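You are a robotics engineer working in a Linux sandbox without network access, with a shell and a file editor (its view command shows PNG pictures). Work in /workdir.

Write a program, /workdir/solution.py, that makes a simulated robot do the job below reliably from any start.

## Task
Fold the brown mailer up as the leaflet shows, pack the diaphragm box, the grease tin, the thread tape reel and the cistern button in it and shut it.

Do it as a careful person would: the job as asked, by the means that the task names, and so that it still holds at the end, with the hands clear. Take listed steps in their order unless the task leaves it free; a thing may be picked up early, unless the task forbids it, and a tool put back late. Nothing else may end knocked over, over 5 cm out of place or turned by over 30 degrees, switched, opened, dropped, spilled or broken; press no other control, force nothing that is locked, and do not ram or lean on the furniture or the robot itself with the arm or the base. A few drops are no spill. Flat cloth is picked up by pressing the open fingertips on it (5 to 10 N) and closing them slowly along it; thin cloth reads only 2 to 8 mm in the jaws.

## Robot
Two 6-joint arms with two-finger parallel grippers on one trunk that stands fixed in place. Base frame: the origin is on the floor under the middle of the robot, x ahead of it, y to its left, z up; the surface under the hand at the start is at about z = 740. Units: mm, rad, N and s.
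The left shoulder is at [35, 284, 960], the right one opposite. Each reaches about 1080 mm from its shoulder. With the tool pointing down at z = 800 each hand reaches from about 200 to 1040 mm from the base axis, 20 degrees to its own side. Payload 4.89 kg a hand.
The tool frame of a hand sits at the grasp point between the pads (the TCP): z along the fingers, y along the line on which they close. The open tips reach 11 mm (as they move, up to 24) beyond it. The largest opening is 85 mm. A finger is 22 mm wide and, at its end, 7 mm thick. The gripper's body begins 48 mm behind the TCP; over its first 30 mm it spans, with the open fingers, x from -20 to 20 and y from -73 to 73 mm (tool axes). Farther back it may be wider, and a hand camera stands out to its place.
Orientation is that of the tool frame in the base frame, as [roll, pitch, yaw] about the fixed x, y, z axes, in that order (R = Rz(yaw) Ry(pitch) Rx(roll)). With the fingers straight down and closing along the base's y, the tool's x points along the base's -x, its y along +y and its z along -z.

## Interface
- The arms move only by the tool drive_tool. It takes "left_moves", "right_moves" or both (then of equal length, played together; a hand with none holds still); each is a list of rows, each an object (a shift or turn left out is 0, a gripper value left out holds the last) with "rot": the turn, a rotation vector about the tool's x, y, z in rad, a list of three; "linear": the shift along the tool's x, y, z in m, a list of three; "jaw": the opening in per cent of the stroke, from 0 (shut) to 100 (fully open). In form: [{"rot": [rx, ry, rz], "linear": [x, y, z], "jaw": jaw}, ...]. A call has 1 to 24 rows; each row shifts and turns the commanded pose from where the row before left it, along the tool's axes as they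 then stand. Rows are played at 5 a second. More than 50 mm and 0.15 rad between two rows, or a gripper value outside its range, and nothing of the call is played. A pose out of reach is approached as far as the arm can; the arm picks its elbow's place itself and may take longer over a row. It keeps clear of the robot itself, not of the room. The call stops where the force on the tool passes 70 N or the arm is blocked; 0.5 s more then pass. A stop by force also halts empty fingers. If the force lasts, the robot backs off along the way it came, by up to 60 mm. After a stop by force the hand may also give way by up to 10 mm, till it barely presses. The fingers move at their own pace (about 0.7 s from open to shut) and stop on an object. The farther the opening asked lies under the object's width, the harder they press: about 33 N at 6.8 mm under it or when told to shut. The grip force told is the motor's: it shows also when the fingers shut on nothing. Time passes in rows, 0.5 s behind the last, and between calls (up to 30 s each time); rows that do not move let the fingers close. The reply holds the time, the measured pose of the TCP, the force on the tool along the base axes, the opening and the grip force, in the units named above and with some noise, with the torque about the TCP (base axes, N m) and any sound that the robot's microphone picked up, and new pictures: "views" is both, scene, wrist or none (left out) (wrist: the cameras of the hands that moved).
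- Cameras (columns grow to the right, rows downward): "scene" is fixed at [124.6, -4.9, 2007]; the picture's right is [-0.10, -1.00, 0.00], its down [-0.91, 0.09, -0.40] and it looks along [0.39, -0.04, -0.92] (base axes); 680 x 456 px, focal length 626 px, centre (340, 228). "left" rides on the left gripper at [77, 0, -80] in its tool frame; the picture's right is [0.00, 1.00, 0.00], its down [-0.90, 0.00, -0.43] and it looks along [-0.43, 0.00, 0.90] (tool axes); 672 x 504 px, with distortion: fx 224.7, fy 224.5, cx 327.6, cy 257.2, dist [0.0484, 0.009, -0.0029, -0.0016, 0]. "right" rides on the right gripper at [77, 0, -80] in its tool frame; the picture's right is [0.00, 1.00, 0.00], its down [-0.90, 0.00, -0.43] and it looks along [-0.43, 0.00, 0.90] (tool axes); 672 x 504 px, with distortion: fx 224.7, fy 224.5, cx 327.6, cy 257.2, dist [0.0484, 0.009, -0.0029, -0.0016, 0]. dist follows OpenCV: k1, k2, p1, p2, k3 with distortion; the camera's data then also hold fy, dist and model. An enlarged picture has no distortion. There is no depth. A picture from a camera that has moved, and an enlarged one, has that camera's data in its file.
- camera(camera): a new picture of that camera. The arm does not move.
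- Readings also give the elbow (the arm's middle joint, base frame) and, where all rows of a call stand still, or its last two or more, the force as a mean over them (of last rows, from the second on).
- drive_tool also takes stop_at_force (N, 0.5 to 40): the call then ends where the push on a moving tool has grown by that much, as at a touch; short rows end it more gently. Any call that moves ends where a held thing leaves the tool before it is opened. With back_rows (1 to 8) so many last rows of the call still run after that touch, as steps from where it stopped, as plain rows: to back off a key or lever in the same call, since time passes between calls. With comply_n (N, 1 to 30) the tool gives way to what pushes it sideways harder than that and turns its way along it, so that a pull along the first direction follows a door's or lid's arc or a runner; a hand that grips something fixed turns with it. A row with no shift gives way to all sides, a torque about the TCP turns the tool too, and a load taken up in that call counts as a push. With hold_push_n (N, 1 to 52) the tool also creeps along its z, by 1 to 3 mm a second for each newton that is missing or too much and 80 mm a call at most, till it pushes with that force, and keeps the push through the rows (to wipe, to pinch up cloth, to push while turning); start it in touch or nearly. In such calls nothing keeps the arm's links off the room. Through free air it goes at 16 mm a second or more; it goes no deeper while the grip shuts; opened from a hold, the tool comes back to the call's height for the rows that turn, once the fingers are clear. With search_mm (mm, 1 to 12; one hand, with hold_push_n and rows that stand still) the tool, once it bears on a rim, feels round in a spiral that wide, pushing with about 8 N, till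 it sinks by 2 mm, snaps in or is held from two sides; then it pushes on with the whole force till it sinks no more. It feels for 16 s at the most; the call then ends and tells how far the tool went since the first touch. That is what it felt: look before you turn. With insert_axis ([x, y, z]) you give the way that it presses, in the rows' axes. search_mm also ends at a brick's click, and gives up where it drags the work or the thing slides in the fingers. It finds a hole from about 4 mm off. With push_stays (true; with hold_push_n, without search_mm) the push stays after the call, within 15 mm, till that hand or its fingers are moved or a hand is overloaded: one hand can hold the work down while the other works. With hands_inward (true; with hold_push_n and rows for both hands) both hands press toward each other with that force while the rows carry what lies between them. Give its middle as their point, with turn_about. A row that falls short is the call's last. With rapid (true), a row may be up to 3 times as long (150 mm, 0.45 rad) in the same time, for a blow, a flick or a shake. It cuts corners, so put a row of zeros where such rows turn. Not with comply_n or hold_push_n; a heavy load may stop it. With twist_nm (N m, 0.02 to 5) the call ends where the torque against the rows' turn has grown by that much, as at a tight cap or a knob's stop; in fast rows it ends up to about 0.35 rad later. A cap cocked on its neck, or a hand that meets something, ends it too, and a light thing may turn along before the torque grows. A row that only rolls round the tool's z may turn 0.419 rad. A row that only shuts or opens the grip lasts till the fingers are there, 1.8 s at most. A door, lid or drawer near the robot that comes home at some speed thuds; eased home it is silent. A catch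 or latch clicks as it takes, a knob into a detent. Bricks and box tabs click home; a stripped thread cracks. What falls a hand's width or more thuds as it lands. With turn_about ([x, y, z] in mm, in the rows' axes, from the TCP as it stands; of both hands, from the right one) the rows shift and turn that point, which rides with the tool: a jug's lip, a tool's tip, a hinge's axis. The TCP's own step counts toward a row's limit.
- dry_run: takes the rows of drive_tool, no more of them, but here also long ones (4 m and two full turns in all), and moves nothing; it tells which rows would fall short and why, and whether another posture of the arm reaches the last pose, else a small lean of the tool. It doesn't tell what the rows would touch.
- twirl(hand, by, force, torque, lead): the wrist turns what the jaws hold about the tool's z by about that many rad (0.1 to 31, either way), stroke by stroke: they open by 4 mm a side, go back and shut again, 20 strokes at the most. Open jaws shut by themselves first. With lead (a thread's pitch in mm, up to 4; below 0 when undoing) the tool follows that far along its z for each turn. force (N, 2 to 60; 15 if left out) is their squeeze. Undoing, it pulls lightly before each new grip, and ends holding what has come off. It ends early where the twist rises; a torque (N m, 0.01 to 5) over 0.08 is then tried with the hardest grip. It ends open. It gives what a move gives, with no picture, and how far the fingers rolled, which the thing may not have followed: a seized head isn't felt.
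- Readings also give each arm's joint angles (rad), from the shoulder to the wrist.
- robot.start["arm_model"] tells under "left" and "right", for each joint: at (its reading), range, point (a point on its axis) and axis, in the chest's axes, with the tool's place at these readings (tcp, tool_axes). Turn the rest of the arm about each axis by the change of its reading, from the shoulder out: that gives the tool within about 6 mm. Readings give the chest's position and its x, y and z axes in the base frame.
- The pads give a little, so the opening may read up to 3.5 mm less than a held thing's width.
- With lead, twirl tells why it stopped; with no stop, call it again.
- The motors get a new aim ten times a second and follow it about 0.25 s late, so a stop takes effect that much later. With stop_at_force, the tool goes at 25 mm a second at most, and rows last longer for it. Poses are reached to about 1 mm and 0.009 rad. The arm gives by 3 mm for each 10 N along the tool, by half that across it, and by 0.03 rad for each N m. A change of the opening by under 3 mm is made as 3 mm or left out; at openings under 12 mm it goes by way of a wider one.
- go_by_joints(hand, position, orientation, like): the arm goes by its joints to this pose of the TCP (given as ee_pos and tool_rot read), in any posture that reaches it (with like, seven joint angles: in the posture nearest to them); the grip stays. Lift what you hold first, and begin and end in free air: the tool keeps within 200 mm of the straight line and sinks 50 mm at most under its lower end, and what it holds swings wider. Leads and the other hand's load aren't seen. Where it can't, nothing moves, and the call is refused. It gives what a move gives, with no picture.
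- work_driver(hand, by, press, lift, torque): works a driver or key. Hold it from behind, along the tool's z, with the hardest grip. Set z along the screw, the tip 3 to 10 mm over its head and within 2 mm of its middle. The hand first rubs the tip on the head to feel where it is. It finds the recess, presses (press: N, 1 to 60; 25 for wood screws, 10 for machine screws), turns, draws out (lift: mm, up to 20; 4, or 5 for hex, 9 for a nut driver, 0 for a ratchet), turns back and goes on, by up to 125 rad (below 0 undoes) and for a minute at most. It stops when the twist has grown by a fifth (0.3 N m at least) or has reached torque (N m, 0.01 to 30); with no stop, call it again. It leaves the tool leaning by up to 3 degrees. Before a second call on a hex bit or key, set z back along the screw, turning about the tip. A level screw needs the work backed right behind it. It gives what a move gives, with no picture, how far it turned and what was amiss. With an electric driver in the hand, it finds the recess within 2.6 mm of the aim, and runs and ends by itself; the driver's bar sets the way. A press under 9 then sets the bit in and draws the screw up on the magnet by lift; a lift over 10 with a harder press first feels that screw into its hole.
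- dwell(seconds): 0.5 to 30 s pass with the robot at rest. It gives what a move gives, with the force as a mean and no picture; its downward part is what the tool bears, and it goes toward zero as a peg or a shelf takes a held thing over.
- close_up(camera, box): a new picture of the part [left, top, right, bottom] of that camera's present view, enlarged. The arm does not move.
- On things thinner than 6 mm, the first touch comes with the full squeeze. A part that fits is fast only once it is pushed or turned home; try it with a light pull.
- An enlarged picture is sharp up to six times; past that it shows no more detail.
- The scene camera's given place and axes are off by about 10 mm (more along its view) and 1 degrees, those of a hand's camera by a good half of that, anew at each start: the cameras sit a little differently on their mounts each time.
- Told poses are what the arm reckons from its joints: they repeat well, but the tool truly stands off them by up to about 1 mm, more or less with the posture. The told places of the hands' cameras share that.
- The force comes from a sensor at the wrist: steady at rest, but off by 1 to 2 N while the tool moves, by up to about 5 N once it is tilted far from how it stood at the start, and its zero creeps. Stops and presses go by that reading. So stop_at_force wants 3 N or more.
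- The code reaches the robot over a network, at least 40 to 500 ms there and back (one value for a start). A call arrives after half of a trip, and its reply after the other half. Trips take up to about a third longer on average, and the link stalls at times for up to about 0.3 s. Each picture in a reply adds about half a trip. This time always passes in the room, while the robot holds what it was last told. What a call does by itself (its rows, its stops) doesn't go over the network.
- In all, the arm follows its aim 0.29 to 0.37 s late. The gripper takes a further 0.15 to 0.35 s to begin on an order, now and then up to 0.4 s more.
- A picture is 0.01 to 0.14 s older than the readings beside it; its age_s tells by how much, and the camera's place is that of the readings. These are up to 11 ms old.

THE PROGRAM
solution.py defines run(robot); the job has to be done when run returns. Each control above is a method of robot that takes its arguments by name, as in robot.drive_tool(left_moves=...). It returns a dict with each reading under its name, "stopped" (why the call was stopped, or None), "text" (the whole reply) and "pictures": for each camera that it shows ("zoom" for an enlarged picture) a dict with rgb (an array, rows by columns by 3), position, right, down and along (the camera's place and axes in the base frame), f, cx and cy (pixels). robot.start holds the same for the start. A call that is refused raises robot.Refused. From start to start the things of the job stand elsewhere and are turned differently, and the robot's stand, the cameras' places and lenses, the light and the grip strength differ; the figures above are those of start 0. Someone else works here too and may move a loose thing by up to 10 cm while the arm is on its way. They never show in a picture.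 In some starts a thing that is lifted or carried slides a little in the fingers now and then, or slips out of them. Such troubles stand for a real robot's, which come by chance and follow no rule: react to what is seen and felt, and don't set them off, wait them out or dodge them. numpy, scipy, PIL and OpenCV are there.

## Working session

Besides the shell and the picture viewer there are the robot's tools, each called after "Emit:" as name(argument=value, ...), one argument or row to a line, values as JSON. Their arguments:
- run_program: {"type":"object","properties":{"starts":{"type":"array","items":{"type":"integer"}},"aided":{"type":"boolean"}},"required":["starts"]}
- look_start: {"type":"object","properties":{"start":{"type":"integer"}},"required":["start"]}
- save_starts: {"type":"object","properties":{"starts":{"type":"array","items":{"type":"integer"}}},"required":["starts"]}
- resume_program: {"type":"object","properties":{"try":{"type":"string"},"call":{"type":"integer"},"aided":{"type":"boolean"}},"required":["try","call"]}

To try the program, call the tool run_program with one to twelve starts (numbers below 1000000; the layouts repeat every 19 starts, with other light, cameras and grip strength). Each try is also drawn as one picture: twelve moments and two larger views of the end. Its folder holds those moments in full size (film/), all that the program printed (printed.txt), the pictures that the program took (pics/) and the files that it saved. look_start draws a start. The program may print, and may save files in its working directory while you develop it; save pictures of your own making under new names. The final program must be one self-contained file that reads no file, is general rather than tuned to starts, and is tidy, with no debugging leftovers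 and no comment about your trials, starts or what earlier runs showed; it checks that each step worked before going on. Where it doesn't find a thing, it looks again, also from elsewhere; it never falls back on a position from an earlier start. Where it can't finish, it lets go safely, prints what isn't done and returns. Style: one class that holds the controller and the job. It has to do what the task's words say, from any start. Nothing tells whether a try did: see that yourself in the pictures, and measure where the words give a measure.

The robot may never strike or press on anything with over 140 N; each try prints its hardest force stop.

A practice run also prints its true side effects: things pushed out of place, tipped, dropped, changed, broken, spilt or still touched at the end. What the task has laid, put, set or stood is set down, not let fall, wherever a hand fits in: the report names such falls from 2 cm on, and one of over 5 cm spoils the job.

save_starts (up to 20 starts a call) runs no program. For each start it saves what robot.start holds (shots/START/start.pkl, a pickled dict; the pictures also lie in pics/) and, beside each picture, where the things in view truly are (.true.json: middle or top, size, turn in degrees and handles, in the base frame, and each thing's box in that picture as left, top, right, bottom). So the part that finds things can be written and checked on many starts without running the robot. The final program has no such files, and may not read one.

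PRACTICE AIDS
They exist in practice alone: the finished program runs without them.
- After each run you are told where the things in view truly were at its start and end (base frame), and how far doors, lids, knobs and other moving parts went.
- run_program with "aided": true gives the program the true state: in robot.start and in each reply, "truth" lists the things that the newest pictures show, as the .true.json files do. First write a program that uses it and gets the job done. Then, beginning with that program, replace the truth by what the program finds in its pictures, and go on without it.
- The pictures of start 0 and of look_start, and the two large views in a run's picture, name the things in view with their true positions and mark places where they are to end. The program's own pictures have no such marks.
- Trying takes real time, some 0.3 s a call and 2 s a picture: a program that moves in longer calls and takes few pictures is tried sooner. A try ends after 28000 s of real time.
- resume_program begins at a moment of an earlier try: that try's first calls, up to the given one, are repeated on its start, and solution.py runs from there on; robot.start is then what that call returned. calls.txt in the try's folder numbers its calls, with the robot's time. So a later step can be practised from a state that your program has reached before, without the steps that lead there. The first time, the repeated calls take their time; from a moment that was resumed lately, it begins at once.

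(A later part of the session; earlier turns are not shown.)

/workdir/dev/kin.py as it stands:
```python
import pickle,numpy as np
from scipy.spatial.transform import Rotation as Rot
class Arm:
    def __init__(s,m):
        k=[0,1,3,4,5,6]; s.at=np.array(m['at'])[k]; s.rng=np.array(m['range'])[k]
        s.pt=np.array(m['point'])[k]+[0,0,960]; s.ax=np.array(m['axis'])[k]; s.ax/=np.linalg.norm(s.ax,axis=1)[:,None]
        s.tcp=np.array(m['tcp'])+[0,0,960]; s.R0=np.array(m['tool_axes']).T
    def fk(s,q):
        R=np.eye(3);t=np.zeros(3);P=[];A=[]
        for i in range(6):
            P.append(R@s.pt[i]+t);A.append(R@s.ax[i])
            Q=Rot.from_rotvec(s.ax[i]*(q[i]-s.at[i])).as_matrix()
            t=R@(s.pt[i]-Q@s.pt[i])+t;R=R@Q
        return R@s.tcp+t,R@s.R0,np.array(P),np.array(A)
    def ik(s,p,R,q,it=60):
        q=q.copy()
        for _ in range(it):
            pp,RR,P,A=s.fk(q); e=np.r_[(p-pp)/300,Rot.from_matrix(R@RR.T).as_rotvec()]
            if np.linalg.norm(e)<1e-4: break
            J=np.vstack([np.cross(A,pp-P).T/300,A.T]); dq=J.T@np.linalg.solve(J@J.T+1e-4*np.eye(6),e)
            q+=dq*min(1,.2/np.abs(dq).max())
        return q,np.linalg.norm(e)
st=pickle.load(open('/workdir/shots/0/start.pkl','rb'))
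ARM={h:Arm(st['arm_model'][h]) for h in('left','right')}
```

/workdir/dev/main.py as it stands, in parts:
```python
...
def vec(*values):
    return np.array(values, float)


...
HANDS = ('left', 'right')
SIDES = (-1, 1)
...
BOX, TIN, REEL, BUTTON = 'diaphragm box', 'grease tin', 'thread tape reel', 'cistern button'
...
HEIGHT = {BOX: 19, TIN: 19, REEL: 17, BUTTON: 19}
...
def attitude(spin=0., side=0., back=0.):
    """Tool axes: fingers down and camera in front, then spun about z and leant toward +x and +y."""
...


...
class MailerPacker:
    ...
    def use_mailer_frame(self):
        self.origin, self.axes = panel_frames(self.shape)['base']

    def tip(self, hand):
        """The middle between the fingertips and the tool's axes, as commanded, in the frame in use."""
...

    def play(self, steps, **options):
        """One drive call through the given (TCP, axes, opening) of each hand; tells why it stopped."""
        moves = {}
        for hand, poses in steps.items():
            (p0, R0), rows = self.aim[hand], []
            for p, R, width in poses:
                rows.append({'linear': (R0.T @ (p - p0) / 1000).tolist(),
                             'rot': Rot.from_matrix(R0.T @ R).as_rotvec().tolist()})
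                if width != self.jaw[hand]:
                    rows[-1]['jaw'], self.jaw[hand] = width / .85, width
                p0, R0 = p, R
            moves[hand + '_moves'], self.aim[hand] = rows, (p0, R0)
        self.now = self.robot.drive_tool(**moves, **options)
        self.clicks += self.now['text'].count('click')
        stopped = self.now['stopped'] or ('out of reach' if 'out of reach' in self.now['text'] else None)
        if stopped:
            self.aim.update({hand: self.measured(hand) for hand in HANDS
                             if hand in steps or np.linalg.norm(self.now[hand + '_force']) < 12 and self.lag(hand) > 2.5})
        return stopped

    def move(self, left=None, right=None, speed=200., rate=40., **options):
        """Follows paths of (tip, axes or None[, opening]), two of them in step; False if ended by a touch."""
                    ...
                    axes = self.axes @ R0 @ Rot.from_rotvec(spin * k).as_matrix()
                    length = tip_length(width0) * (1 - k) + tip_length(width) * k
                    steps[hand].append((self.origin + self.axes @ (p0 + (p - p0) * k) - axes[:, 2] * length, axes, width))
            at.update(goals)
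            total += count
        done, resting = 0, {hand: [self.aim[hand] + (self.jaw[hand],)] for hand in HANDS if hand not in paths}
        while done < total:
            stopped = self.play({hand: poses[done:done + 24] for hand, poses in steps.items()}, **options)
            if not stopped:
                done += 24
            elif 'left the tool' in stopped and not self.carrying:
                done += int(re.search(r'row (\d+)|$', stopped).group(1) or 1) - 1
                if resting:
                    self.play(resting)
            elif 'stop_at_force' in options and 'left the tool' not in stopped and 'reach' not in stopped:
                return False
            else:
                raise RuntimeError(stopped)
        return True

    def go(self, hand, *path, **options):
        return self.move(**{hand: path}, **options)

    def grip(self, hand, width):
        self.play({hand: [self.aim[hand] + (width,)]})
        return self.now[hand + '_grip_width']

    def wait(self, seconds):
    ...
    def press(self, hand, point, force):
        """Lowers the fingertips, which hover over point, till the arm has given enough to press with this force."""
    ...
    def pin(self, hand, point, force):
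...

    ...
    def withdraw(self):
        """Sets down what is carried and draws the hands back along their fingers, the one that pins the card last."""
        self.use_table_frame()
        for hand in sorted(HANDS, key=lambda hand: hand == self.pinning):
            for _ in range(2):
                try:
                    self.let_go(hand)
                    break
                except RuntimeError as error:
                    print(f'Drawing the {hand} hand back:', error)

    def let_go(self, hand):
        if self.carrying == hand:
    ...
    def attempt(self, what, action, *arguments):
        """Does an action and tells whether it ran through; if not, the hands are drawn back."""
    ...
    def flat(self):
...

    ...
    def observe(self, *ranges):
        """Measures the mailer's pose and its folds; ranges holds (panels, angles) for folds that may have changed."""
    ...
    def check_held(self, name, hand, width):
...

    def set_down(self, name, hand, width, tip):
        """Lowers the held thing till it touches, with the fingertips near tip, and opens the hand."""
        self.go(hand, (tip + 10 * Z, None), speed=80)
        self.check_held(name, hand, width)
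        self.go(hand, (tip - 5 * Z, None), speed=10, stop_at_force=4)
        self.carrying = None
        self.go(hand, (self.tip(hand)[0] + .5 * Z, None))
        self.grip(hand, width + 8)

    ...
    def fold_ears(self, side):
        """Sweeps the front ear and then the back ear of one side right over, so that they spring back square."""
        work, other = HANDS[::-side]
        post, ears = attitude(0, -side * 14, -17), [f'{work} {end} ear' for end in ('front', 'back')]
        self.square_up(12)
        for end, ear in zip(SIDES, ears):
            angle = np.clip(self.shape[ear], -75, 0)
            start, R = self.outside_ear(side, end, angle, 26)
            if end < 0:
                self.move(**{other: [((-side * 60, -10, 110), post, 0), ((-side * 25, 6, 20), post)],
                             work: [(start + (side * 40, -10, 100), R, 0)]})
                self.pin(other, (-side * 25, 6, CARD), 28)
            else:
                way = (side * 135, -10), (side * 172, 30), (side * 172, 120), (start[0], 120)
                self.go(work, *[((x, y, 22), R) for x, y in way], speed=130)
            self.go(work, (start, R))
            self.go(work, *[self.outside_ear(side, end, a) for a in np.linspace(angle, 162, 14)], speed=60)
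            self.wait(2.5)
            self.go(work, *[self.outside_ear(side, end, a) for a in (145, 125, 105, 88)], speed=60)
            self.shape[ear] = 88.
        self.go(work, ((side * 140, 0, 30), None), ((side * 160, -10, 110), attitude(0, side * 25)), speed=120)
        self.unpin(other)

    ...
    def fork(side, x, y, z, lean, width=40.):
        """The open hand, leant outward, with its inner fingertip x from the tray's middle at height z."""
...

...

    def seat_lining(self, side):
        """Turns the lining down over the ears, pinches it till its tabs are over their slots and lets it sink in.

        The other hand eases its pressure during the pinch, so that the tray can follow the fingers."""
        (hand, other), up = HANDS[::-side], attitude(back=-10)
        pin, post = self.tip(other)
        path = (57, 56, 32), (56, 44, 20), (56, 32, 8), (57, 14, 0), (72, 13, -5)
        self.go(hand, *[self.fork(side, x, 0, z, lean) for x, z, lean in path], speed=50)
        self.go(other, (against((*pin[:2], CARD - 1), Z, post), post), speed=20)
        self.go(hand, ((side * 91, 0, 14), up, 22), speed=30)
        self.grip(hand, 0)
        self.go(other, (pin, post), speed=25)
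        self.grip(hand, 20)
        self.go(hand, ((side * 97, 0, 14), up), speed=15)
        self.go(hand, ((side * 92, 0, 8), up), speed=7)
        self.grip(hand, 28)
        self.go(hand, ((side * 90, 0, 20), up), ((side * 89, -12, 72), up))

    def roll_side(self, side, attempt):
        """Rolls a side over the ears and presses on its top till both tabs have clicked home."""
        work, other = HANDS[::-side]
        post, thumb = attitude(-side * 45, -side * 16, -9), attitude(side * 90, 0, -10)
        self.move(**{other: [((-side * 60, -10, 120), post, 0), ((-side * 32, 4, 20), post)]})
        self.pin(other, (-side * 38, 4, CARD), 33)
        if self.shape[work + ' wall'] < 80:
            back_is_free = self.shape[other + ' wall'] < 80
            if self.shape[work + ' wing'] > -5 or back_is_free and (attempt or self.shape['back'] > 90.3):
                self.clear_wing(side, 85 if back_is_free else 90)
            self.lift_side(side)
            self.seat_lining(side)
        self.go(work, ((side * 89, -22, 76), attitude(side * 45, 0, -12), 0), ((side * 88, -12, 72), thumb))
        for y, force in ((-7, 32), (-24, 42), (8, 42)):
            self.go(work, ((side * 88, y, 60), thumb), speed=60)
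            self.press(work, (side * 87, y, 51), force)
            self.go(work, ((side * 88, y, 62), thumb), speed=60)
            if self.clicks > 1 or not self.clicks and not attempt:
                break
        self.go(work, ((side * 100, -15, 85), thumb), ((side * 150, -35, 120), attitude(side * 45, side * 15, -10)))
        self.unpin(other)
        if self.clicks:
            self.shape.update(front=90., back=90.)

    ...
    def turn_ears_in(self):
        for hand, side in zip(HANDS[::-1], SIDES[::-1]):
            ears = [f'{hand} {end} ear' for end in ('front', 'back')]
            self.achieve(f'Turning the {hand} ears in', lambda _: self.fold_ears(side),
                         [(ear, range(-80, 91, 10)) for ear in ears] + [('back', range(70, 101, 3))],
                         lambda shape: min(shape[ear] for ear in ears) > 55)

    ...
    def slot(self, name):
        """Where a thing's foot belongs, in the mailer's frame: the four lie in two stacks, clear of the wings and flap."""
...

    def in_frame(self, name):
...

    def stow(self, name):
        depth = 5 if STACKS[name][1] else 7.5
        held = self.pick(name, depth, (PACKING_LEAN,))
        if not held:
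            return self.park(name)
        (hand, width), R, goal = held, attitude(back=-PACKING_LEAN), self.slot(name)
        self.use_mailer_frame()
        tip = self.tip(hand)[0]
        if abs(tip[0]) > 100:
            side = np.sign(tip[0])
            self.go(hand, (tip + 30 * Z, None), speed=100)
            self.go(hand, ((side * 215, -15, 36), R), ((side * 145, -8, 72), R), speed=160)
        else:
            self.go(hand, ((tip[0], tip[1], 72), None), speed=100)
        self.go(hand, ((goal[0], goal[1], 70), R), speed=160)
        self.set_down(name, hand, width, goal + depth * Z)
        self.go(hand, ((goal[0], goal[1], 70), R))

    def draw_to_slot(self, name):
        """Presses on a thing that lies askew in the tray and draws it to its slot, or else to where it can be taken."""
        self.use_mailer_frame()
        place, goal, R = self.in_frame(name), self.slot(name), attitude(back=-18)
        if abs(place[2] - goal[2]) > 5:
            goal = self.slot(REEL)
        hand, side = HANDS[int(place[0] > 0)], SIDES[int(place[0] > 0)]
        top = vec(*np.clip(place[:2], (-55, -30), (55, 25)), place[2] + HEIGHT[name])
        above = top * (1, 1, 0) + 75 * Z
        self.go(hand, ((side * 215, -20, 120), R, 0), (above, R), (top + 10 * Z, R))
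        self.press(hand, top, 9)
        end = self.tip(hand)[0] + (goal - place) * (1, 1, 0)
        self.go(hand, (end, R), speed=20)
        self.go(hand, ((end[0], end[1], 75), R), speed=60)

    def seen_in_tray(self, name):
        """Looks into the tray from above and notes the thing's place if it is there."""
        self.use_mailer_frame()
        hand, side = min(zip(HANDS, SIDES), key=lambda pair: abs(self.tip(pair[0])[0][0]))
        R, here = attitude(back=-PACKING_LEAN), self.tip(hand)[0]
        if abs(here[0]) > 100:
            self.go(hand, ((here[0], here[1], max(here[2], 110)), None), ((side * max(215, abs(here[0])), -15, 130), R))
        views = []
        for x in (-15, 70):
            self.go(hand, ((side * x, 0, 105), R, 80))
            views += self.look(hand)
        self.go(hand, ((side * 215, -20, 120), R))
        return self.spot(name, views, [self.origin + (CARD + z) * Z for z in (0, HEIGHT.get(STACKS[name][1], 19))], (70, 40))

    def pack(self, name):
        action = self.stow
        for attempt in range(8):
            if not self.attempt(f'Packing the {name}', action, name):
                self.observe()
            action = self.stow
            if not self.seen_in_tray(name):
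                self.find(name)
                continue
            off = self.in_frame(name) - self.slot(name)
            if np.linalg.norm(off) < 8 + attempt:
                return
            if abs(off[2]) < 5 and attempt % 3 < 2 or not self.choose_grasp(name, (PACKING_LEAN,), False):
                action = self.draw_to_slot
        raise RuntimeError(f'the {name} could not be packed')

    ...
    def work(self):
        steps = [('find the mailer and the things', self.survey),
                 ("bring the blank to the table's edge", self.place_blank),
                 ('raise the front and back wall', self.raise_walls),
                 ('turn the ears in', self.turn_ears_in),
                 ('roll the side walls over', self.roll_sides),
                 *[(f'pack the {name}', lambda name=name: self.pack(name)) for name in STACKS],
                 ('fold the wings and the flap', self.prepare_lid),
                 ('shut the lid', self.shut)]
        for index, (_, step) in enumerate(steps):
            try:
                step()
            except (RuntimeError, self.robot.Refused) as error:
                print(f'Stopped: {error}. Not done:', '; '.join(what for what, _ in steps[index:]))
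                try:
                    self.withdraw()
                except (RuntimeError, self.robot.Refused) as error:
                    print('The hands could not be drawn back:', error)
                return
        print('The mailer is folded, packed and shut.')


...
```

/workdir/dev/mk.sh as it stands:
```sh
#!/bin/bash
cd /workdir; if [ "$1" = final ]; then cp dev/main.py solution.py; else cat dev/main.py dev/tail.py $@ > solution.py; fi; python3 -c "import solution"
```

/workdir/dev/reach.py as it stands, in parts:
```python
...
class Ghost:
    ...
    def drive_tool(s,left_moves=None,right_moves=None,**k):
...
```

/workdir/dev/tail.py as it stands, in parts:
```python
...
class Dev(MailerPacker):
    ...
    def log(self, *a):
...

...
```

```bash
cd /workdir; sed -n 90,120p runs/048_start77/log.txt | cut -c1-220; echo; sed -n 26,46p runs/048_start76/log.txt | cut -c1-260; cat runs/048_start76/printed.txt
```

```text
814     down thre [-0.1 -1.   1.1]
823     spot thre L46 0.88 [-2 91  3] err [0. 1. 0.] 
823 stow cistern button
829     spot cist L47 0.89 [492 203   0] err [1. 1. 0.] 
849     down cist [-0.  -0.7  1.5]
858     spot cist L49 0.78 [-2 91 20] err [0. 0. 0.] 
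866   observe L50 q=0.99 (-36,88.3,-0.8) err -0.3,-0.2,0.2 front=91 back=90 LFE=90 LBE=90/90 LWn=-12/-12 LW=90/89 LT=90/90 LL=90 RFE=90 RBE=90/90 RWn=-13/-13 RW=89/89 RT=90/91 RL=90
866 crease_lid 0
934   observe L51 q=0.99 (-36,90.3,-0.3) err -0.6,-0.2,-0.3 front=91 back=90 flap=60/60 LFE=90 LBE=90/90 LWn=101/104 LW=90/89 LT=90/90 LL=90 RFE=90 RBE=90/90 RWn=98/96 RW=89/89 RT=90/91 RL=90
934 tuck_lid_in 0
942     press l 23 19N z=38.7 clicks 2
986   observe L52 q=0.94 (-26,75.4,-2.2) err -1.0,-0.1,-0.2 front=91 back=92 lid=50 flap=61 LFE=90 LBE=90/90 LWn=101/103 LW=90/89 LT=90/90 LL=90/89 RFE=90 RBE=90/90 RWn=98/96 RW=89/89 RT=90/91 RL=90/88
986 tuck_lid_in 1
996     press l 23 21N z=38.7 clicks 2
1036   observe L53 q=0.98 (-26,75.3,-3.0) err -0.0,-0.2,-0.0 front=90 back=91 lid=83 flap=87 LFE=90 LBE=90/90 LWn=101/103 LW=90/89 LT=90/90 LL=90/89 RFE=90 RBE=90/90 RWn=98/96 RW=88/89 RT=90/91 RL=90/88
1036 tuck_lid_in 2
1046     press l 23 24N z=39.1 clicks 2
1084   observe L54 q=0.96 (-26,75.7,-3.1) err -0.3,0.2,-0.1 front=90 back=91 lid=86 flap=90 LFE=90 LBE=90/90 LWn=101/103 LW=90/89 LT=90/90 LL=90/89 RFE=90 RBE=90/90 RWn=98/96 RW=88/89 RT=90/91 RL=90/88

200   observe L16 q=0.97 (-47,53.9,1.3) err -1.4,0.4,0.3 back=87 LBE=-41/-41 RBE=-41/-41 RWn=-11/-11
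200 fold_front_wall 0
205     press l 40 40N z=-11.1 clicks 0
216     press r 30 20N z=7.1 clicks 0
238   observe L17 q=0.99 (-47,54.8,2.1) err -1.5,0.3,0.1 front=97 back=87 LFE=-45 LBE=-41/-41 RFE=-46 RBE=-41/-41 RWn=-11/-11
238 fold_ears 1
243     press l 28 28N z=-5.5 clicks 0
278   observe L18 q=0.99 (-47,55.0,2.1) err -1.0,0.5,0.1 front=91 back=86 LFE=-45 LBE=-41/-41 RFE=90 RBE=90/91 RWn=-12/-11
278 fold_ears -1
282     press r 28 27N z=-5.6 clicks 0
307    TEXT left hand out of reach, approached as far as the arm can: row 3 (row 3: the arm would meet the robot's body; short by 3.0 mm and 0.0 rad)
307 ERROR in fold_ears out of reach
307 WITHDRAW
308    TEXT left hand out of reach, approached as far as the arm can: row 1 (row 1: the arm would meet the robot's body; short by 14.0 mm and 0.0 rad)
309    TEXT left hand out of reach, approached as far as the arm can: row 1 (row 1: the arm would meet the robot's body; short by 14.0 mm and 0.0 rad)
317   observe L19 q=0.98 (-46,53.7,2.1) err -0.8,0.2,0.1 front=90 back=87 LFE=90 LBE=90/89 RFE=90 RBE=90/91 RWn=-12/-11
317 slide_tray 16
334   observe L20 q=1.00 (-46,15.6,0.1) err -1.6,0.1,0.1 front=91 back=86 LFE=90 LBE=90/89 RFE=90 RBE=90/91 RWn=-12/-11
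334 roll_side 1 0
339     press l 33 36N z=-8.5 clicks 0
349 [lifted] (-45,16,741) 0 0 BW=86 FW=90 LBE=89 LFE=90 RBE=91 RFE=91 RIW=12 ROW=91 RWT=50 | -0,-0,36 2,-1,3
Turning the left ears in: out of reach
Drawing the left hand back: out of reach
Drawing the left hand back: out of reach
The mailer is folded, packed and shut.
```

```bash
cd /workdir; cat dev/ghost.py; grep -h "observe" runs/047_*/log.txt runs/048_*/log.txt | grep "lid=[5-9]" | cut -c1-100
```

```text
"""Runs main's whole job on the IK ghost with perfect sight, for the 19 layouts."""
import sys,io,contextlib,traceback; from reach import Ghost; from data import truth; from main import *
EDGE={0:370,1:570,2:420,3:470,4:420,5:420,6:470,7:520,8:570,9:420,10:520,11:420,12:420,13:470,14:420,15:470,16:420,17:420,18:520}
class G(Ghost):
    class Refused(Exception): pass
    def where(s):
        return '>'.join([f'{f.name}' for f in traceback.extract_stack() if f.filename.endswith('main.py') and f.name not in('play','move','go','grip','press','attempt','unpin','work','<lambda>','achieve','hover')][-2:])
class J(MailerPacker):
    def look(s,*h): s.robot.t+=1.5; return []
    def search_blank(s,v): return dict(s.shape or s.s0)
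    def search_edge(s,v): return s.e0
    def recognise(s,v,r):
        for names,_ in r:
            for n in np.ravel(names):
                if n in('back','front') or n.split()[-1] in('wall','top','lining'): s.shape[str(n)]=90.
        s.clicks=2; return True
    def fit(s,v,sh,*a,**k): return dict(sh),1
    def spot(s,n,v,c=None,span=None):
        s.things.setdefault(n,s.t0[n]); return True
    def grip(s,h,w): super().grip(h,w); s.robot.t+=1; return w+7
    def check_held(s,*a): pass
    def stow(s,n):
        super().stow(n)
        if abs(s.tip('left')[0][0])<100 or abs(s.tip('right')[0][0])<100: s.things[n]=(s.origin+s.axes@s.slot(n),90)
    def park(s,n): a=s.things[n][0]; super().park(n); s.log.append(f'{n[:4]}{np.int32(a-(WORK_X,s.edge,0))[:2]}>{np.int32(s.things[n][0]-(WORK_X,s.edge,0))[:2]}')
    def shove(s,h,r): s.log.append(f'shove{r[-1][1]:.0f}'); super().shove(h,r)
    def draw_blank_in(s): s.log.append('DRAW'); super().draw_blank_in(); s.shape['y']-=45
    def press(s,h,p,f): R=s.tip(h)[1]; s.go(h,(against(p,Z,R)-5*Z,R)); s.robot.t+=1.2
for n in eval(sys.argv[1]):
    T=truth(n); g=G(); j=J(g); j.log=[]; t=T['brown mailer']; to=lambda c:TABLE_AXES.T@(vec(*c)*(1,1,0))
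    p=to(t['centre']); j.s0={**dict.fromkeys(PANELS,0.),'x':p[0],'y':p[1],'yaw':wrap(t['yaw']+90.)}; j.e0=EDGE[n]; j.t0={k:(to(T[k]['centre']),T[k]['yaw']+90) for k in WIDTH}
    print(n,EDGE[n],end=' '); j.work(); print('   t',round(g.t),*j.log); g.report(reach=8,jm=int(sys.argv[2]),sing=12,low=30)
969   observe L55 q=0.96 (-42,90.2,-0.6) err 1.9,-0.8,-0.6 front=91 back=91 lid=86/88 flap=90 LFE=90
768   observe L44 q=0.90 (-52,91.7,-0.9) err 3.5,-0.3,0.1 front=91 back=91 lid=86 flap=90 LFE=90 LBE
810   observe L43 q=0.99 (-58,89.1,-0.1) err -0.1,-0.4,-0.1 front=91 back=91 lid=85/88 flap=90 LFE=9
842   observe L42 q=0.93 (-52,91.4,-0.3) err 1.5,-0.1,-0.3 front=91 back=91 lid=87 flap=90 LFE=90/90
776   observe L36 q=0.96 (-61,92.8,-1.8) err -0.6,-0.2,0.2 front=90 back=92 lid=85 flap=90 LFE=90/90
740   observe L43 q=0.97 (-41,96.5,-1.0) err -0.1,1.0,0.0 front=91 back=92 lid=86 flap=90 LFE=90 LBE
822   observe L44 q=0.97 (-52,94.2,-1.2) err -2.3,0.7,-0.2 front=90 back=92 lid=85 flap=90 LFE=90 LB
868   observe L45 q=0.97 (-54,97.1,-1.9) err -0.9,0.6,0.1 front=91 back=92 lid=86 flap=90 LFE=90 LBE
770   observe L40 q=0.95 (-50,93.1,-0.6) err -1.0,-0.4,0.4 front=90 back=92 lid=85 flap=90 LFE=90 LB
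788   observe L47 q=0.97 (-56,94.9,-2.3) err -0.5,0.4,-0.3 front=91 back=92 lid=86 flap=90 LFE=90 LB
794   observe L42 q=0.97 (-37,95.8,-1.4) err -0.5,0.3,-0.4 front=90 back=92 lid=85 flap=90 LFE=90/90
748   observe L37 q=0.97 (-55,93.1,-1.7) err -0.8,-0.4,0.3 front=91 back=92 lid=86 flap=90 LFE=90 LB
673   observe L38 q=0.98 (-52,93.7,-1.3) err -2.9,0.2,-0.3 front=90 back=91 lid=89 flap=90 LFE=90 LB
986   observe L52 q=0.94 (-26,75.4,-2.2) err -1.0,-0.1,-0.2 front=91 back=92 lid=50 flap=61 LFE=90 L
1036   observe L53 q=0.98 (-26,75.3,-3.0) err -0.0,-0.2,-0.0 front=90 back=91 lid=83 flap=87 LFE=90 
1084   observe L54 q=0.96 (-26,75.7,-3.1) err -0.3,0.2,-0.1 front=90 back=91 lid=86 flap=90 LFE=90 L
738   observe L41 q=0.95 (-44,92.2,-0.6) err -0.3,-0.3,0.4 front=91 back=92 lid=85 flap=90 LFE=90 LB
729   observe L38 q=0.98 (-47,115.9,-3.1) err 0.2,-0.6,-0.1 front=90 back=91 lid=89 flap=90 LFE=90 L
851   observe L48 q=0.96 (-58,88.2,0.5) err -0.9,-0.3,-0.5 front=91 back=92 lid=86 flap=90 LFE=90 LB
723   observe L36 q=0.96 (-50,94.4,-0.3) err -1.0,-0.1,-0.3 front=90 back=92 lid=85 flap=90 LFE=90 L
```

```bash
cd /workdir; ls runs/048_start77/film; grep -h "tuck_lid_in" -A1 runs/047_*/log.txt runs/048_*/log.txt | grep press | cut -c1-60 | tr '\n' ';'; awk '$2>930 && $2<990' runs/048_start77/calls.txt | tr '\n' ';'; echo; awk '$2>984 && $2<1040' runs/048_start77/calls.txt | tr '\n' ';'; ls runs/048_start77/pics | tail -14
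```

```text
00_0s.png
01_44s.png
02_68s.png
03_106s.png
04_185s.png
05_263s.png
06_334s.png
07_468s.png
08_644s.png
09_837s.png
10_933s.png
11_1084s.png
935     press l 23 21N z=40.7 clicks 2;733     press l 23 21N z=40.8 clicks 2;773     press l 23 24N z=38.7 clicks 2;802     press l 23 21N z=40.4 clicks 2;734     press l 23 23N z=40.3 clicks 2;708     press l 23 21N z=40.3 clicks 2;786     press l 23 23N z=38.7 clicks 2;830     press l 23 22N z=38.9 clicks 2;733     press l 23 23N z=39.3 clicks 2;751     press l 23 24N z=39.3 clicks 2;757     press l 23 24N z=38.9 clicks 2;712     press l 23 25N z=38.8 clicks 2;638     press l 23 21N z=40.3 clicks 2;942     press l 23 19N z=38.7 clicks 2;996     press l 23 21N z=38.7 clicks 2;1046     press l 23 24N z=39.1 clicks 2;702     press l 23 21N z=40.5 clicks 2;693     press l 23 21N z=40.5 clicks 2;815     press l 23 21N z=40.3 clicks 2;687     press l 23 21N z=38.7 clicks 2;423 930.8 s drive_tool;424 933.5 s drive_tool;425 938.5 s drive_tool;426 939.8 s drive_tool;427 941.2 s drive_tool;428 942.3 s drive_tool;429 946.6 s drive_tool;430 950.2 s drive_tool;431 953.0 s drive_tool;432 955.4 s drive_tool;433 957.4 s drive_tool;434 959.5 s drive_tool;435 962.2 s drive_tool;436 963.3 s drive_tool;437 964.5 s drive_tool;438 973.3 s dwell;439 975.6 s drive_tool;440 978.9 s drive_tool;441 981.8 s drive_tool;442 983.0 s drive_tool;443 984.4 s go_by_joints;444 986.2 s drive_tool;
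443 984.4 s go_by_joints;444 986.2 s drive_tool;445 992.0 s drive_tool;446 993.3 s drive_tool;447 994.7 s drive_tool;448 996.0 s drive_tool;449 1001.2 s drive_tool;450 1004.7 s drive_tool;451 1007.5 s drive_tool;452 1009.1 s drive_tool;453 1011.1 s drive_tool;454 1012.2 s drive_tool;455 1014.1 s drive_tool;456 1015.7 s drive_tool;457 1024.5 s dwell;458 1027.7 s drive_tool;459 1031.2 s drive_tool;460 1032.9 s drive_tool;461 1034.1 s drive_tool;462 1035.9 s drive_tool;473_right.json
473_right.png
493_left.json
493_left.png
493_right.json
493_right.png
513_left.json
513_left.png
513_right.json
513_right.png
531_left.json
531_left.png
531_right.json
531_right.png
```

```bash
cd /workdir; awk '$2>277 && $2<318' runs/048_start76/calls.txt | tr '\n' ';'; echo; awk '$2>237 && $2<279' runs/048_start76/calls.txt | tr '\n' ';'; echo; grep -h "survey edge" runs/04[478]*/log.txt | cut -c1-40 | tr '\n' ';'; cat dev/reach.py | head -80
```

```text
141 277.6 s drive_tool;142 280.2 s drive_tool;143 281.4 s drive_tool;144 282.4 s drive_tool;145 283.9 s drive_tool;146 288.5 s drive_tool;147 291.6 s dwell;148 293.0 s drive_tool;149 296.1 s drive_tool;150 296.9 s drive_tool;151 301.6 s drive_tool;152 304.6 s dwell;153 306.0 s drive_tool;154 307.3 s drive_tool;155 308.1 s drive_tool;156 308.9 s drive_tool;157 312.0 s drive_tool;158 313.7 s drive_tool;159 315.2 s drive_tool;160 316.0 s drive_tool;161 317.4 s drive_tool;
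123 238.3 s drive_tool;124 240.9 s drive_tool;125 242.2 s drive_tool;126 243.2 s drive_tool;127 244.6 s drive_tool;128 249.3 s drive_tool;129 252.3 s dwell;130 253.8 s drive_tool;131 257.6 s drive_tool;132 258.5 s drive_tool;133 263.1 s drive_tool;134 266.2 s dwell;135 267.6 s drive_tool;136 269.8 s drive_tool;137 271.3 s drive_tool;138 273.1 s drive_tool;139 275.4 s drive_tool;140 276.2 s drive_tool;141 277.6 s drive_tool;
16 survey edge 370.0 L4 q=0.99 (-38,165.;19 survey edge 569.5 L4 q=0.96 (228,115.;18 survey edge 469.5 L4 q=0.98 (-26,289.;21 survey edge 471.5 L4 q=0.98 (-110,189;19 survey edge 520.0 L4 q=0.98 (-100,205;16 survey edge 569.5 L4 q=0.98 (122,207.;20 survey edge 521.0 L4 q=0.97 (-157,243;22 survey edge 471.0 L4 q=0.94 (-148,274;20 survey edge 570.0 L5 q=0.97 (230,115.;22 survey edge 419.0 L5 q=0.98 (14,275.7;20 survey edge 418.5 L5 q=0.99 (-55,316.;24 survey edge 419.5 L5 q=0.99 (-45,151.;23 survey edge 419.0 L5 q=0.98 (-58,192.;19 survey edge 420.5 L5 q=0.98 (-6,205.8;20 survey edge 469.5 L5 q=0.99 (-149,275;23 survey edge 420.5 L5 q=0.97 (-13,117.;22 survey edge 469.5 L5 q=0.96 (-53,181.;20 survey edge 419.5 L5 q=0.98 (-70,249.;20 survey edge 419.5 L5 q=0.98 (138,186.;20 survey edge 519.5 L5 q=0.98 (-37,136.;19 survey edge 370.5 L5 q=0.99 (-38,164.;24 survey edge 569.5 L5 q=0.97 (229,115.;21 survey edge 419.5 L5 q=0.99 (-46,151.;22 survey edge 418.5 L5 q=0.98 (-57,192.;24 survey edge 419.5 L5 q=0.98 (-6,206.0;22 survey edge 419.5 L5 q=0.97 (-14,117.;20 survey edge 419.5 L5 q=0.98 (138,186.;22 survey edge 520.5 L5 q=0.98 (-38,136.;"""Ghost robot: follows the rows with IK and reports reach / joint margins per source line."""
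import sys, math, traceback, numpy as np
sys.path.insert(0,'/workdir/dev')
from kin import ARM, Rot
class Ghost:
    def __init__(s):
        s.q={h:ARM[h].at.copy() for h in ARM}; s.cmd={h:ARM[h].fk(s.q[h])[:2] for h in ARM}; s.rep={}; s.t=0; s.jaw={h:85 for h in ARM}; s.start=s.reply(); s.minD=(999,'')
    def reply(s):
        r=dict(clock=s.t,stopped=None,text='heard: click, click',pictures={})
        for h in ARM: r.update({h+'_ee_pos':s.cmd[h][0].tolist(),h+'_tool_rot':Rot.from_matrix(s.cmd[h][1]).as_euler('xyz').tolist(),h+'_force':[0,0,0],h+'_grip_width':s.jaw[h],h+'_grasp_force':0,h+'_joint angles':np.insert(s.q[h],2,0).tolist()})
        return r
    def where(s):
        for f in traceback.extract_stack()[::-1]:
            if f.name not in ('where','drive_tool','play','move','go','shift','grip','pin','unpin','<listcomp>','drive'): return f'{f.name}:{f.lineno}'
    def drive_tool(s,left_moves=None,right_moves=None,**k):
        w=s.where(); s.t+=.8+.2*len(left_moves or right_moves)
        for i in range(len(left_moves or right_moves)):
            for h,mv in(('left',left_moves),('right',right_moves)):
                if not mv: continue
                row=mv[i]; p,R=s.cmd[h]; p=p+R@row['linear']*1e3; R=R@Rot.from_rotvec(row['rot']).as_matrix(); s.cmd[h]=p,R; A=ARM[h]
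                if 'jaw' in row: s.jaw[h]=row['jaw']*.85
                q,e=A.ik(p,R,s.q[h]); P=A.fk(q)[2]
                sh=P[1]; ax=A.fk(q)[3][1]; d=P[3]-sh; d-=ax*(d@ax); reach=817-np.linalg.norm(d)-e*300
                if e<1e-3: s.q[h]=q
                jm=np.degrees(np.minimum(q-A.rng[:,0],A.rng[:,1]-q)); jm[2]=math.degrees(A.rng[2,1]-q[2])
                r=s.rep.setdefault((w,h),dict(reach=999,jm=(999,0),sing=90,low=999,wall=999))
                r['reach']=min(r['reach'],reach); r['jm']=min(r['jm'],(jm.min(),int(jm.argmin())+1)); r['sing']=min(r['sing'],math.degrees(math.asin(abs(math.sin(q[4])))))
                ax=A.fk(q)[3]; r['wall']=min(r['wall'],*[c[1]+700-60 for c in (P[3],P[4],P[5],P[5]+R[:,2]*-55,P[4]+ax[4]*55,P[4]-ax[4]*55)])
                for c in P[3:]:
                    r['low']=min(r['low'],math.hypot(max(0,c[0]-170),max(0,c[2]-798))-60)
        return s.reply()
    def dwell(s,seconds): s.t+=seconds+.3; return s.reply()
    def report(s,reach=35,jm=12,sing=20,low=25):
        for (w,h),r in s.rep.items():
            bad=[f"reach {r['reach']:.0f}"]*int(r['reach']<reach)+[f"joint{r['jm'][1]} {r['jm'][0]:.0f}"]*int(r['jm'][0]<jm)+[f"sing {r['sing']:.0f}"]*int(r['sing']<sing)+[f"beam {r['low']:.0f}"]*int(r['low']<low)+[f"wall {r['wall']:.0f}"]*int(r['wall']<40)
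            if bad: print('  ',w,h,*bad)
if __name__=='__main__':
    from fold import *
    for edge,y in eval(sys.argv[1]):
        g=Ghost(); j=Fold(g); j.origin=vec(edge+56.5,y,740); j.locate=lambda:0; j.find=lambda n:(vec(edge+150,-300*ITEMS[n][2],749),0)
        import io,contextlib
        with contextlib.redirect_stdout(io.StringIO()):
            j.fold_back_wall(); j.fold_front_wall(); j.fold_ears(1); j.fold_ears(-1); j.slide_tray(edge+16); j.roll_side(1); j.roll_side(-1); j.slide_tray(edge+80)
            for n,f in ((REEL,3),(BOX,3),(BUTTON,20),(TIN,22)): j.pack(n,f)
            j.crease_lid(); j.shut()
        print('edge',edge,'y',y,'t',round(g.t)); g.report()
```

```bash
cd /workdir/dev; cp main.py main_048.py; python3 - <<'EOF'
s=open('main.py').read()
def rep(a,b):
    global s
    assert s.count(a)==1,(s.count(a),a)
    s=s.replace(a,b)
rep('''        moves = {}
        for hand, poses in steps.items():
            (p0, R0), rows = self.aim[hand], []
            for p, R, width in poses:
                rows.append({'linear': (R0.T @ (p - p0) / 1000).tolist(),
                             'rot': Rot.from_matrix(R0.T @ R).as_rotvec().tolist()})
                if width != self.jaw[hand]:
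                    rows[-1]['jaw'], self.jaw[hand] = width / .85, width
                p0, R0 = p, R
            moves[hand + '_moves'], self.aim[hand] = rows, (p0, R0)
        self.now = self.robot.drive_tool(**moves, **options)
        self.clicks += self.now['text'].count('click')
        stopped = self.now['stopped'] or ('out of reach' if 'out of reach' in self.now['text'] else None)
        if stopped:
''','''        moves = {hand + '_moves': [] for hand in steps}
        for hand, poses in steps.items():
            for (p0, R0, width0), (p, R, width) in zip([self.aim[hand] + (self.jaw[hand],), *poses], poses):
                row = {'linear': (R0.T @ (p - p0) / 1000).tolist(), 'rot': Rot.from_matrix(R0.T @ R).as_rotvec().tolist()}
                moves[hand + '_moves'].append(row if width == width0 else {**row, 'jaw': width / .85})
        try:
            self.now = self.robot.drive_tool(**moves, **options)
        except self.robot.Refused as error:
            raise RuntimeError(f'the move was refused ({error})') from error
        for hand, poses in steps.items():
            self.aim[hand], self.jaw[hand] = poses[-1][:2], poses[-1][2]
        self.clicks += self.now['text'].count('click')
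        stopped = self.now['stopped'] or re.search(r'out of reach.*|$', self.now['text']).group()
        if stopped:
''')
rep('''            if not stopped:
                done += 24
            elif 'left the tool' in stopped and not self.carrying:
                done += int(re.search(r'row (\\d+)|$', stopped).group(1) or 1) - 1
                if resting:
                    self.play(resting)
            elif 'stop_at_force' in options and 'left the tool' not in stopped and 'reach' not in stopped:
                return False
            else:
                raise RuntimeError(stopped)
        return True
''','''            if not stopped:
                done += 24
                continue
            done += int(re.search(r'row (\\d+)|$', stopped).group(1) or 1) - 1
            if 'left the tool' in stopped:
                if self.carrying:
                    raise RuntimeError(stopped)
            elif 'out of reach' in stopped:
                if any(np.linalg.norm(poses[done][0] - self.aim[hand][0]) > 8 for hand, poses in steps.items()):
                    raise RuntimeError(stopped)
                done += 1
            elif 'stop_at_force' in options:
                return False
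            else:
                raise RuntimeError(stopped)
            if resting:
                self.play(resting)
        return True
''')
rep('''        self.go(work, ((side * 140, 0, 30), None), ((side * 160, -10, 110), attitude(0, side * 25)), speed=120)
''','''        self.go(work, ((side * 132, 8, 30), attitude(0, side * 33, -12)), ((side * 160, -10, 110), attitude(0, side * 25)), speed=120)
''')
a=s.index('    def seat_lining'); b=s.index('    def roll_side(')
s=s[:a]+'''    def seat_lining(self, side):
        """Turns the lining down over the ears, pinches it till its tabs are over their slots and draws it down.

        The outer finger stays by the wall while the hand shuts, so that the tray is not pushed along."""
        hand, up = HANDS[side > 0], attitude(back=-10)
        path = (57, 56, 32), (56, 44, 20), (56, 32, 8), (57, 14, 0)
        self.go(hand, *[self.fork(side, x, 0, z, lean) for x, z, lean in path], speed=50)
        self.go(hand, *[((side * (95.5 - width / 2), 0, 14), up, width) for width in range(36, 15, -4)])
        self.go(hand, ((side * 90.5, 0, 14), up, 0))
        self.grip(hand, 0)
        self.grip(hand, 20)
        idle = self.now[hand + '_force']
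        for x in range(97, 106, 2):
            self.go(hand, ((side * x, 0, 14), up), speed=15)
            if math.dist(self.now[hand + '_force'], idle) > 6:
                break
        self.go(hand, ((side * (x - 8), 0, 8), up), speed=7)
        self.grip(hand, 28)
        self.go(hand, ((side * (x - 10), 0, 20), up), ((side * (x - 11), -12, 72), up))

'''+s[b:]
rep('''        if self.shape[work + ' wall'] < 80:
            back_is_free''','''        if self.shape[work + ' wall'] < 80:
            self.clicks = 0
            back_is_free''')
rep('''        for hand, side in zip(HANDS[::-1], SIDES[::-1]):
            self.clicks = 0
''','''        for hand, side in zip(HANDS[::-1], SIDES[::-1]):
''')
rep('''        self.go(hand, (tip + 10 * Z, None), speed=80)
        self.check_held(name, hand, width)
        self.go(hand, (tip - 5 * Z, None), speed=10, stop_at_force=4)
''','''        self.go(hand, (tip + 12 * Z, None), speed=80)
        self.check_held(name, hand, width)
        self.go(hand, (tip - 5 * Z, None), speed=10, stop_at_force=4)
''')
rep('''            self.go(hand, ((side * 215, -15, 36), R), ((side * 145, -8, 72), R), speed=160)
        else:
            self.go(hand, ((tip[0], tip[1], 72), None), speed=100)
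        self.go(hand, ((goal[0], goal[1], 70), R), speed=160)
''','''            self.go(hand, ((side * 215, -15, 36), R), ((side * 145, -8, 78), R), ((side * 70, 0, 78), R), speed=160)
        else:
            self.go(hand, ((tip[0], tip[1], 72), None), speed=100)
        self.go(hand, ((goal[0], goal[1], 70), R), speed=160)
''')
a=s.index('    def draw_to_slot'); b=s.index('    def seen_in_tray')
s=s[:a]+'''    def draw_to_slot(self, name):
        """Holds the tray, presses on a thing that lies askew in it and draws that to its slot or to where it can be taken."""
        self.use_mailer_frame()
        place, goal = self.in_frame(name), self.slot(name)
        if abs(place[2] - goal[2]) > 5:
            goal = self.slot(REEL)
        side = SIDES[int(place[0] + goal[0] > 0)]
        (hand, other), R, hold = HANDS[::-side], attitude(0, side * 6, -18), attitude(-side * 90, -side * 22)
        top = vec(*np.clip(place[:2], (-55, -30), (55, 25)), place[2] + HEIGHT[name])
        self.move(**{hand: [((side * 215, -20, 120), R, 0), ((top[0], top[1], 75), R), (top + 10 * Z, R)],
                     other: [((-side * 215, -20, 130), hold, 0), ((-side * 100, -15, 75), hold), ((-side * 96, -15, 58), hold)]})
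        self.pin(other, (-side * 96, -15, 51), 23)
        self.press(hand, top, 9)
        end = self.tip(hand)[0] + (goal - place) * (1, 1, 0)
        self.go(hand, (end, R), speed=20)
        self.go(hand, ((end[0], end[1], 75), R), speed=60)
        self.go(other, ((-side * 100, -15, 70), hold), ((-side * 215, -20, 130), attitude(0, -side * 22)))

'''+s[b:]
rep('''            if not self.attempt(f'Packing the {name}', action, name):
                self.observe()
''','''            if not self.attempt(f'Packing the {name}', action, name) or attempt:
                self.observe()
''')
rep('''            except (RuntimeError, self.robot.Refused) as error:
                print(f'Stopped: {error}. Not done:', '; '.join(what for what, _ in steps[index:]))
                try:
                    self.withdraw()
                except (RuntimeError, self.robot.Refused) as error:
                    print('The hands could not be drawn back:', error)
                return
''','''            except RuntimeError as error:
                print(f'Stopped: {error}. Not done:', '; '.join(what for what, _ in steps[index:]))
                return self.withdraw()
''')
open('main.py','w').write(s)
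EOF
export PYTHONPATH=$PYTHONPATH:.; python3 ghost.py "(0,1,3,7)" 12
```

```text
0 370 The mailer is folded, packed and shut.
   t 674 diap[-222   67]>[-290  100] grea[-129  375]>[-290  290] shove0
   turn_ears_in>fold_ears left joint3 8
   roll_side>lift_side right joint3 7
   roll_side>lift_side left joint3 9
   shut>tuck_lid_in left joint3 7
   shut>observe left joint3 11
1 570 The mailer is folded, packed and shut.
   t 707 diap[-145  131]>[-290  130] grea[103 346]>[500 290] thre[530 119]>[550 110] shove0
   observe>look_from right wall 15
   turn_blank>shove left reach 8
   turn_blank>shove right wall 34
3 470 The mailer is folded, packed and shut.
   t 690 diap[-298  204]>[-320  200] grea[-151   65]>[-290   70] shove29 shove0
   turn_blank>shove right reach 6
7 520 The mailer is folded, packed and shut.
   t 674 diap[-268  371]>[-300  290] cist[169  43]>[290  70] shove0
```

```bash
cd /workdir/dev; cat > askew.py <<'EOF'

class Askew(Dev):
    """Sets one thing down at a wrong place in the tray, to exercise the recovery."""
    wrong = None
    def set_down(self, name, hand, width, tip):
        if self.wrong and self.wrong[0] == name and not self.flat() and abs(tip[0]) < 100:
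            _, there, lower = self.wrong; self.wrong = None
            self.log('ASKEW', name, there)
            tip = vec(*there, tip[2] - lower)
            self.go(hand, ((*there, 70), None), speed=100)
        super().set_down(name, hand, width, tip)

def run(robot):
    j = Askew(robot)
    T = robot.start.get('truth') or []
    T = T['things'] if isinstance(T, dict) else T
    m = [t for t in T if t['name'] == 'brown mailer']
    key = (round(m[0]['centre'][0] / 2), round(m[0]['centre'][1] / 2)) if m else (0, 0)
    for (x, y), wrong in {(612, 57): (BOX, (-50, -18), 0), (571, 46): (REEL, (46, -16), 0), (536, 13): (TIN, (45, -18), 19), (656, 37): (BUTTON, (44, -10), 0), (625, 6): (BOX, (10, 20), 0)}.items():
        if abs(key[0] * 2 - x) < 4 and abs(key[1] * 2 - y) < 4: j.wrong = wrong
    j.work()
EOF
./mk.sh dev/askew.py; cp main.py main_052.py
```

```text
(no output)
```

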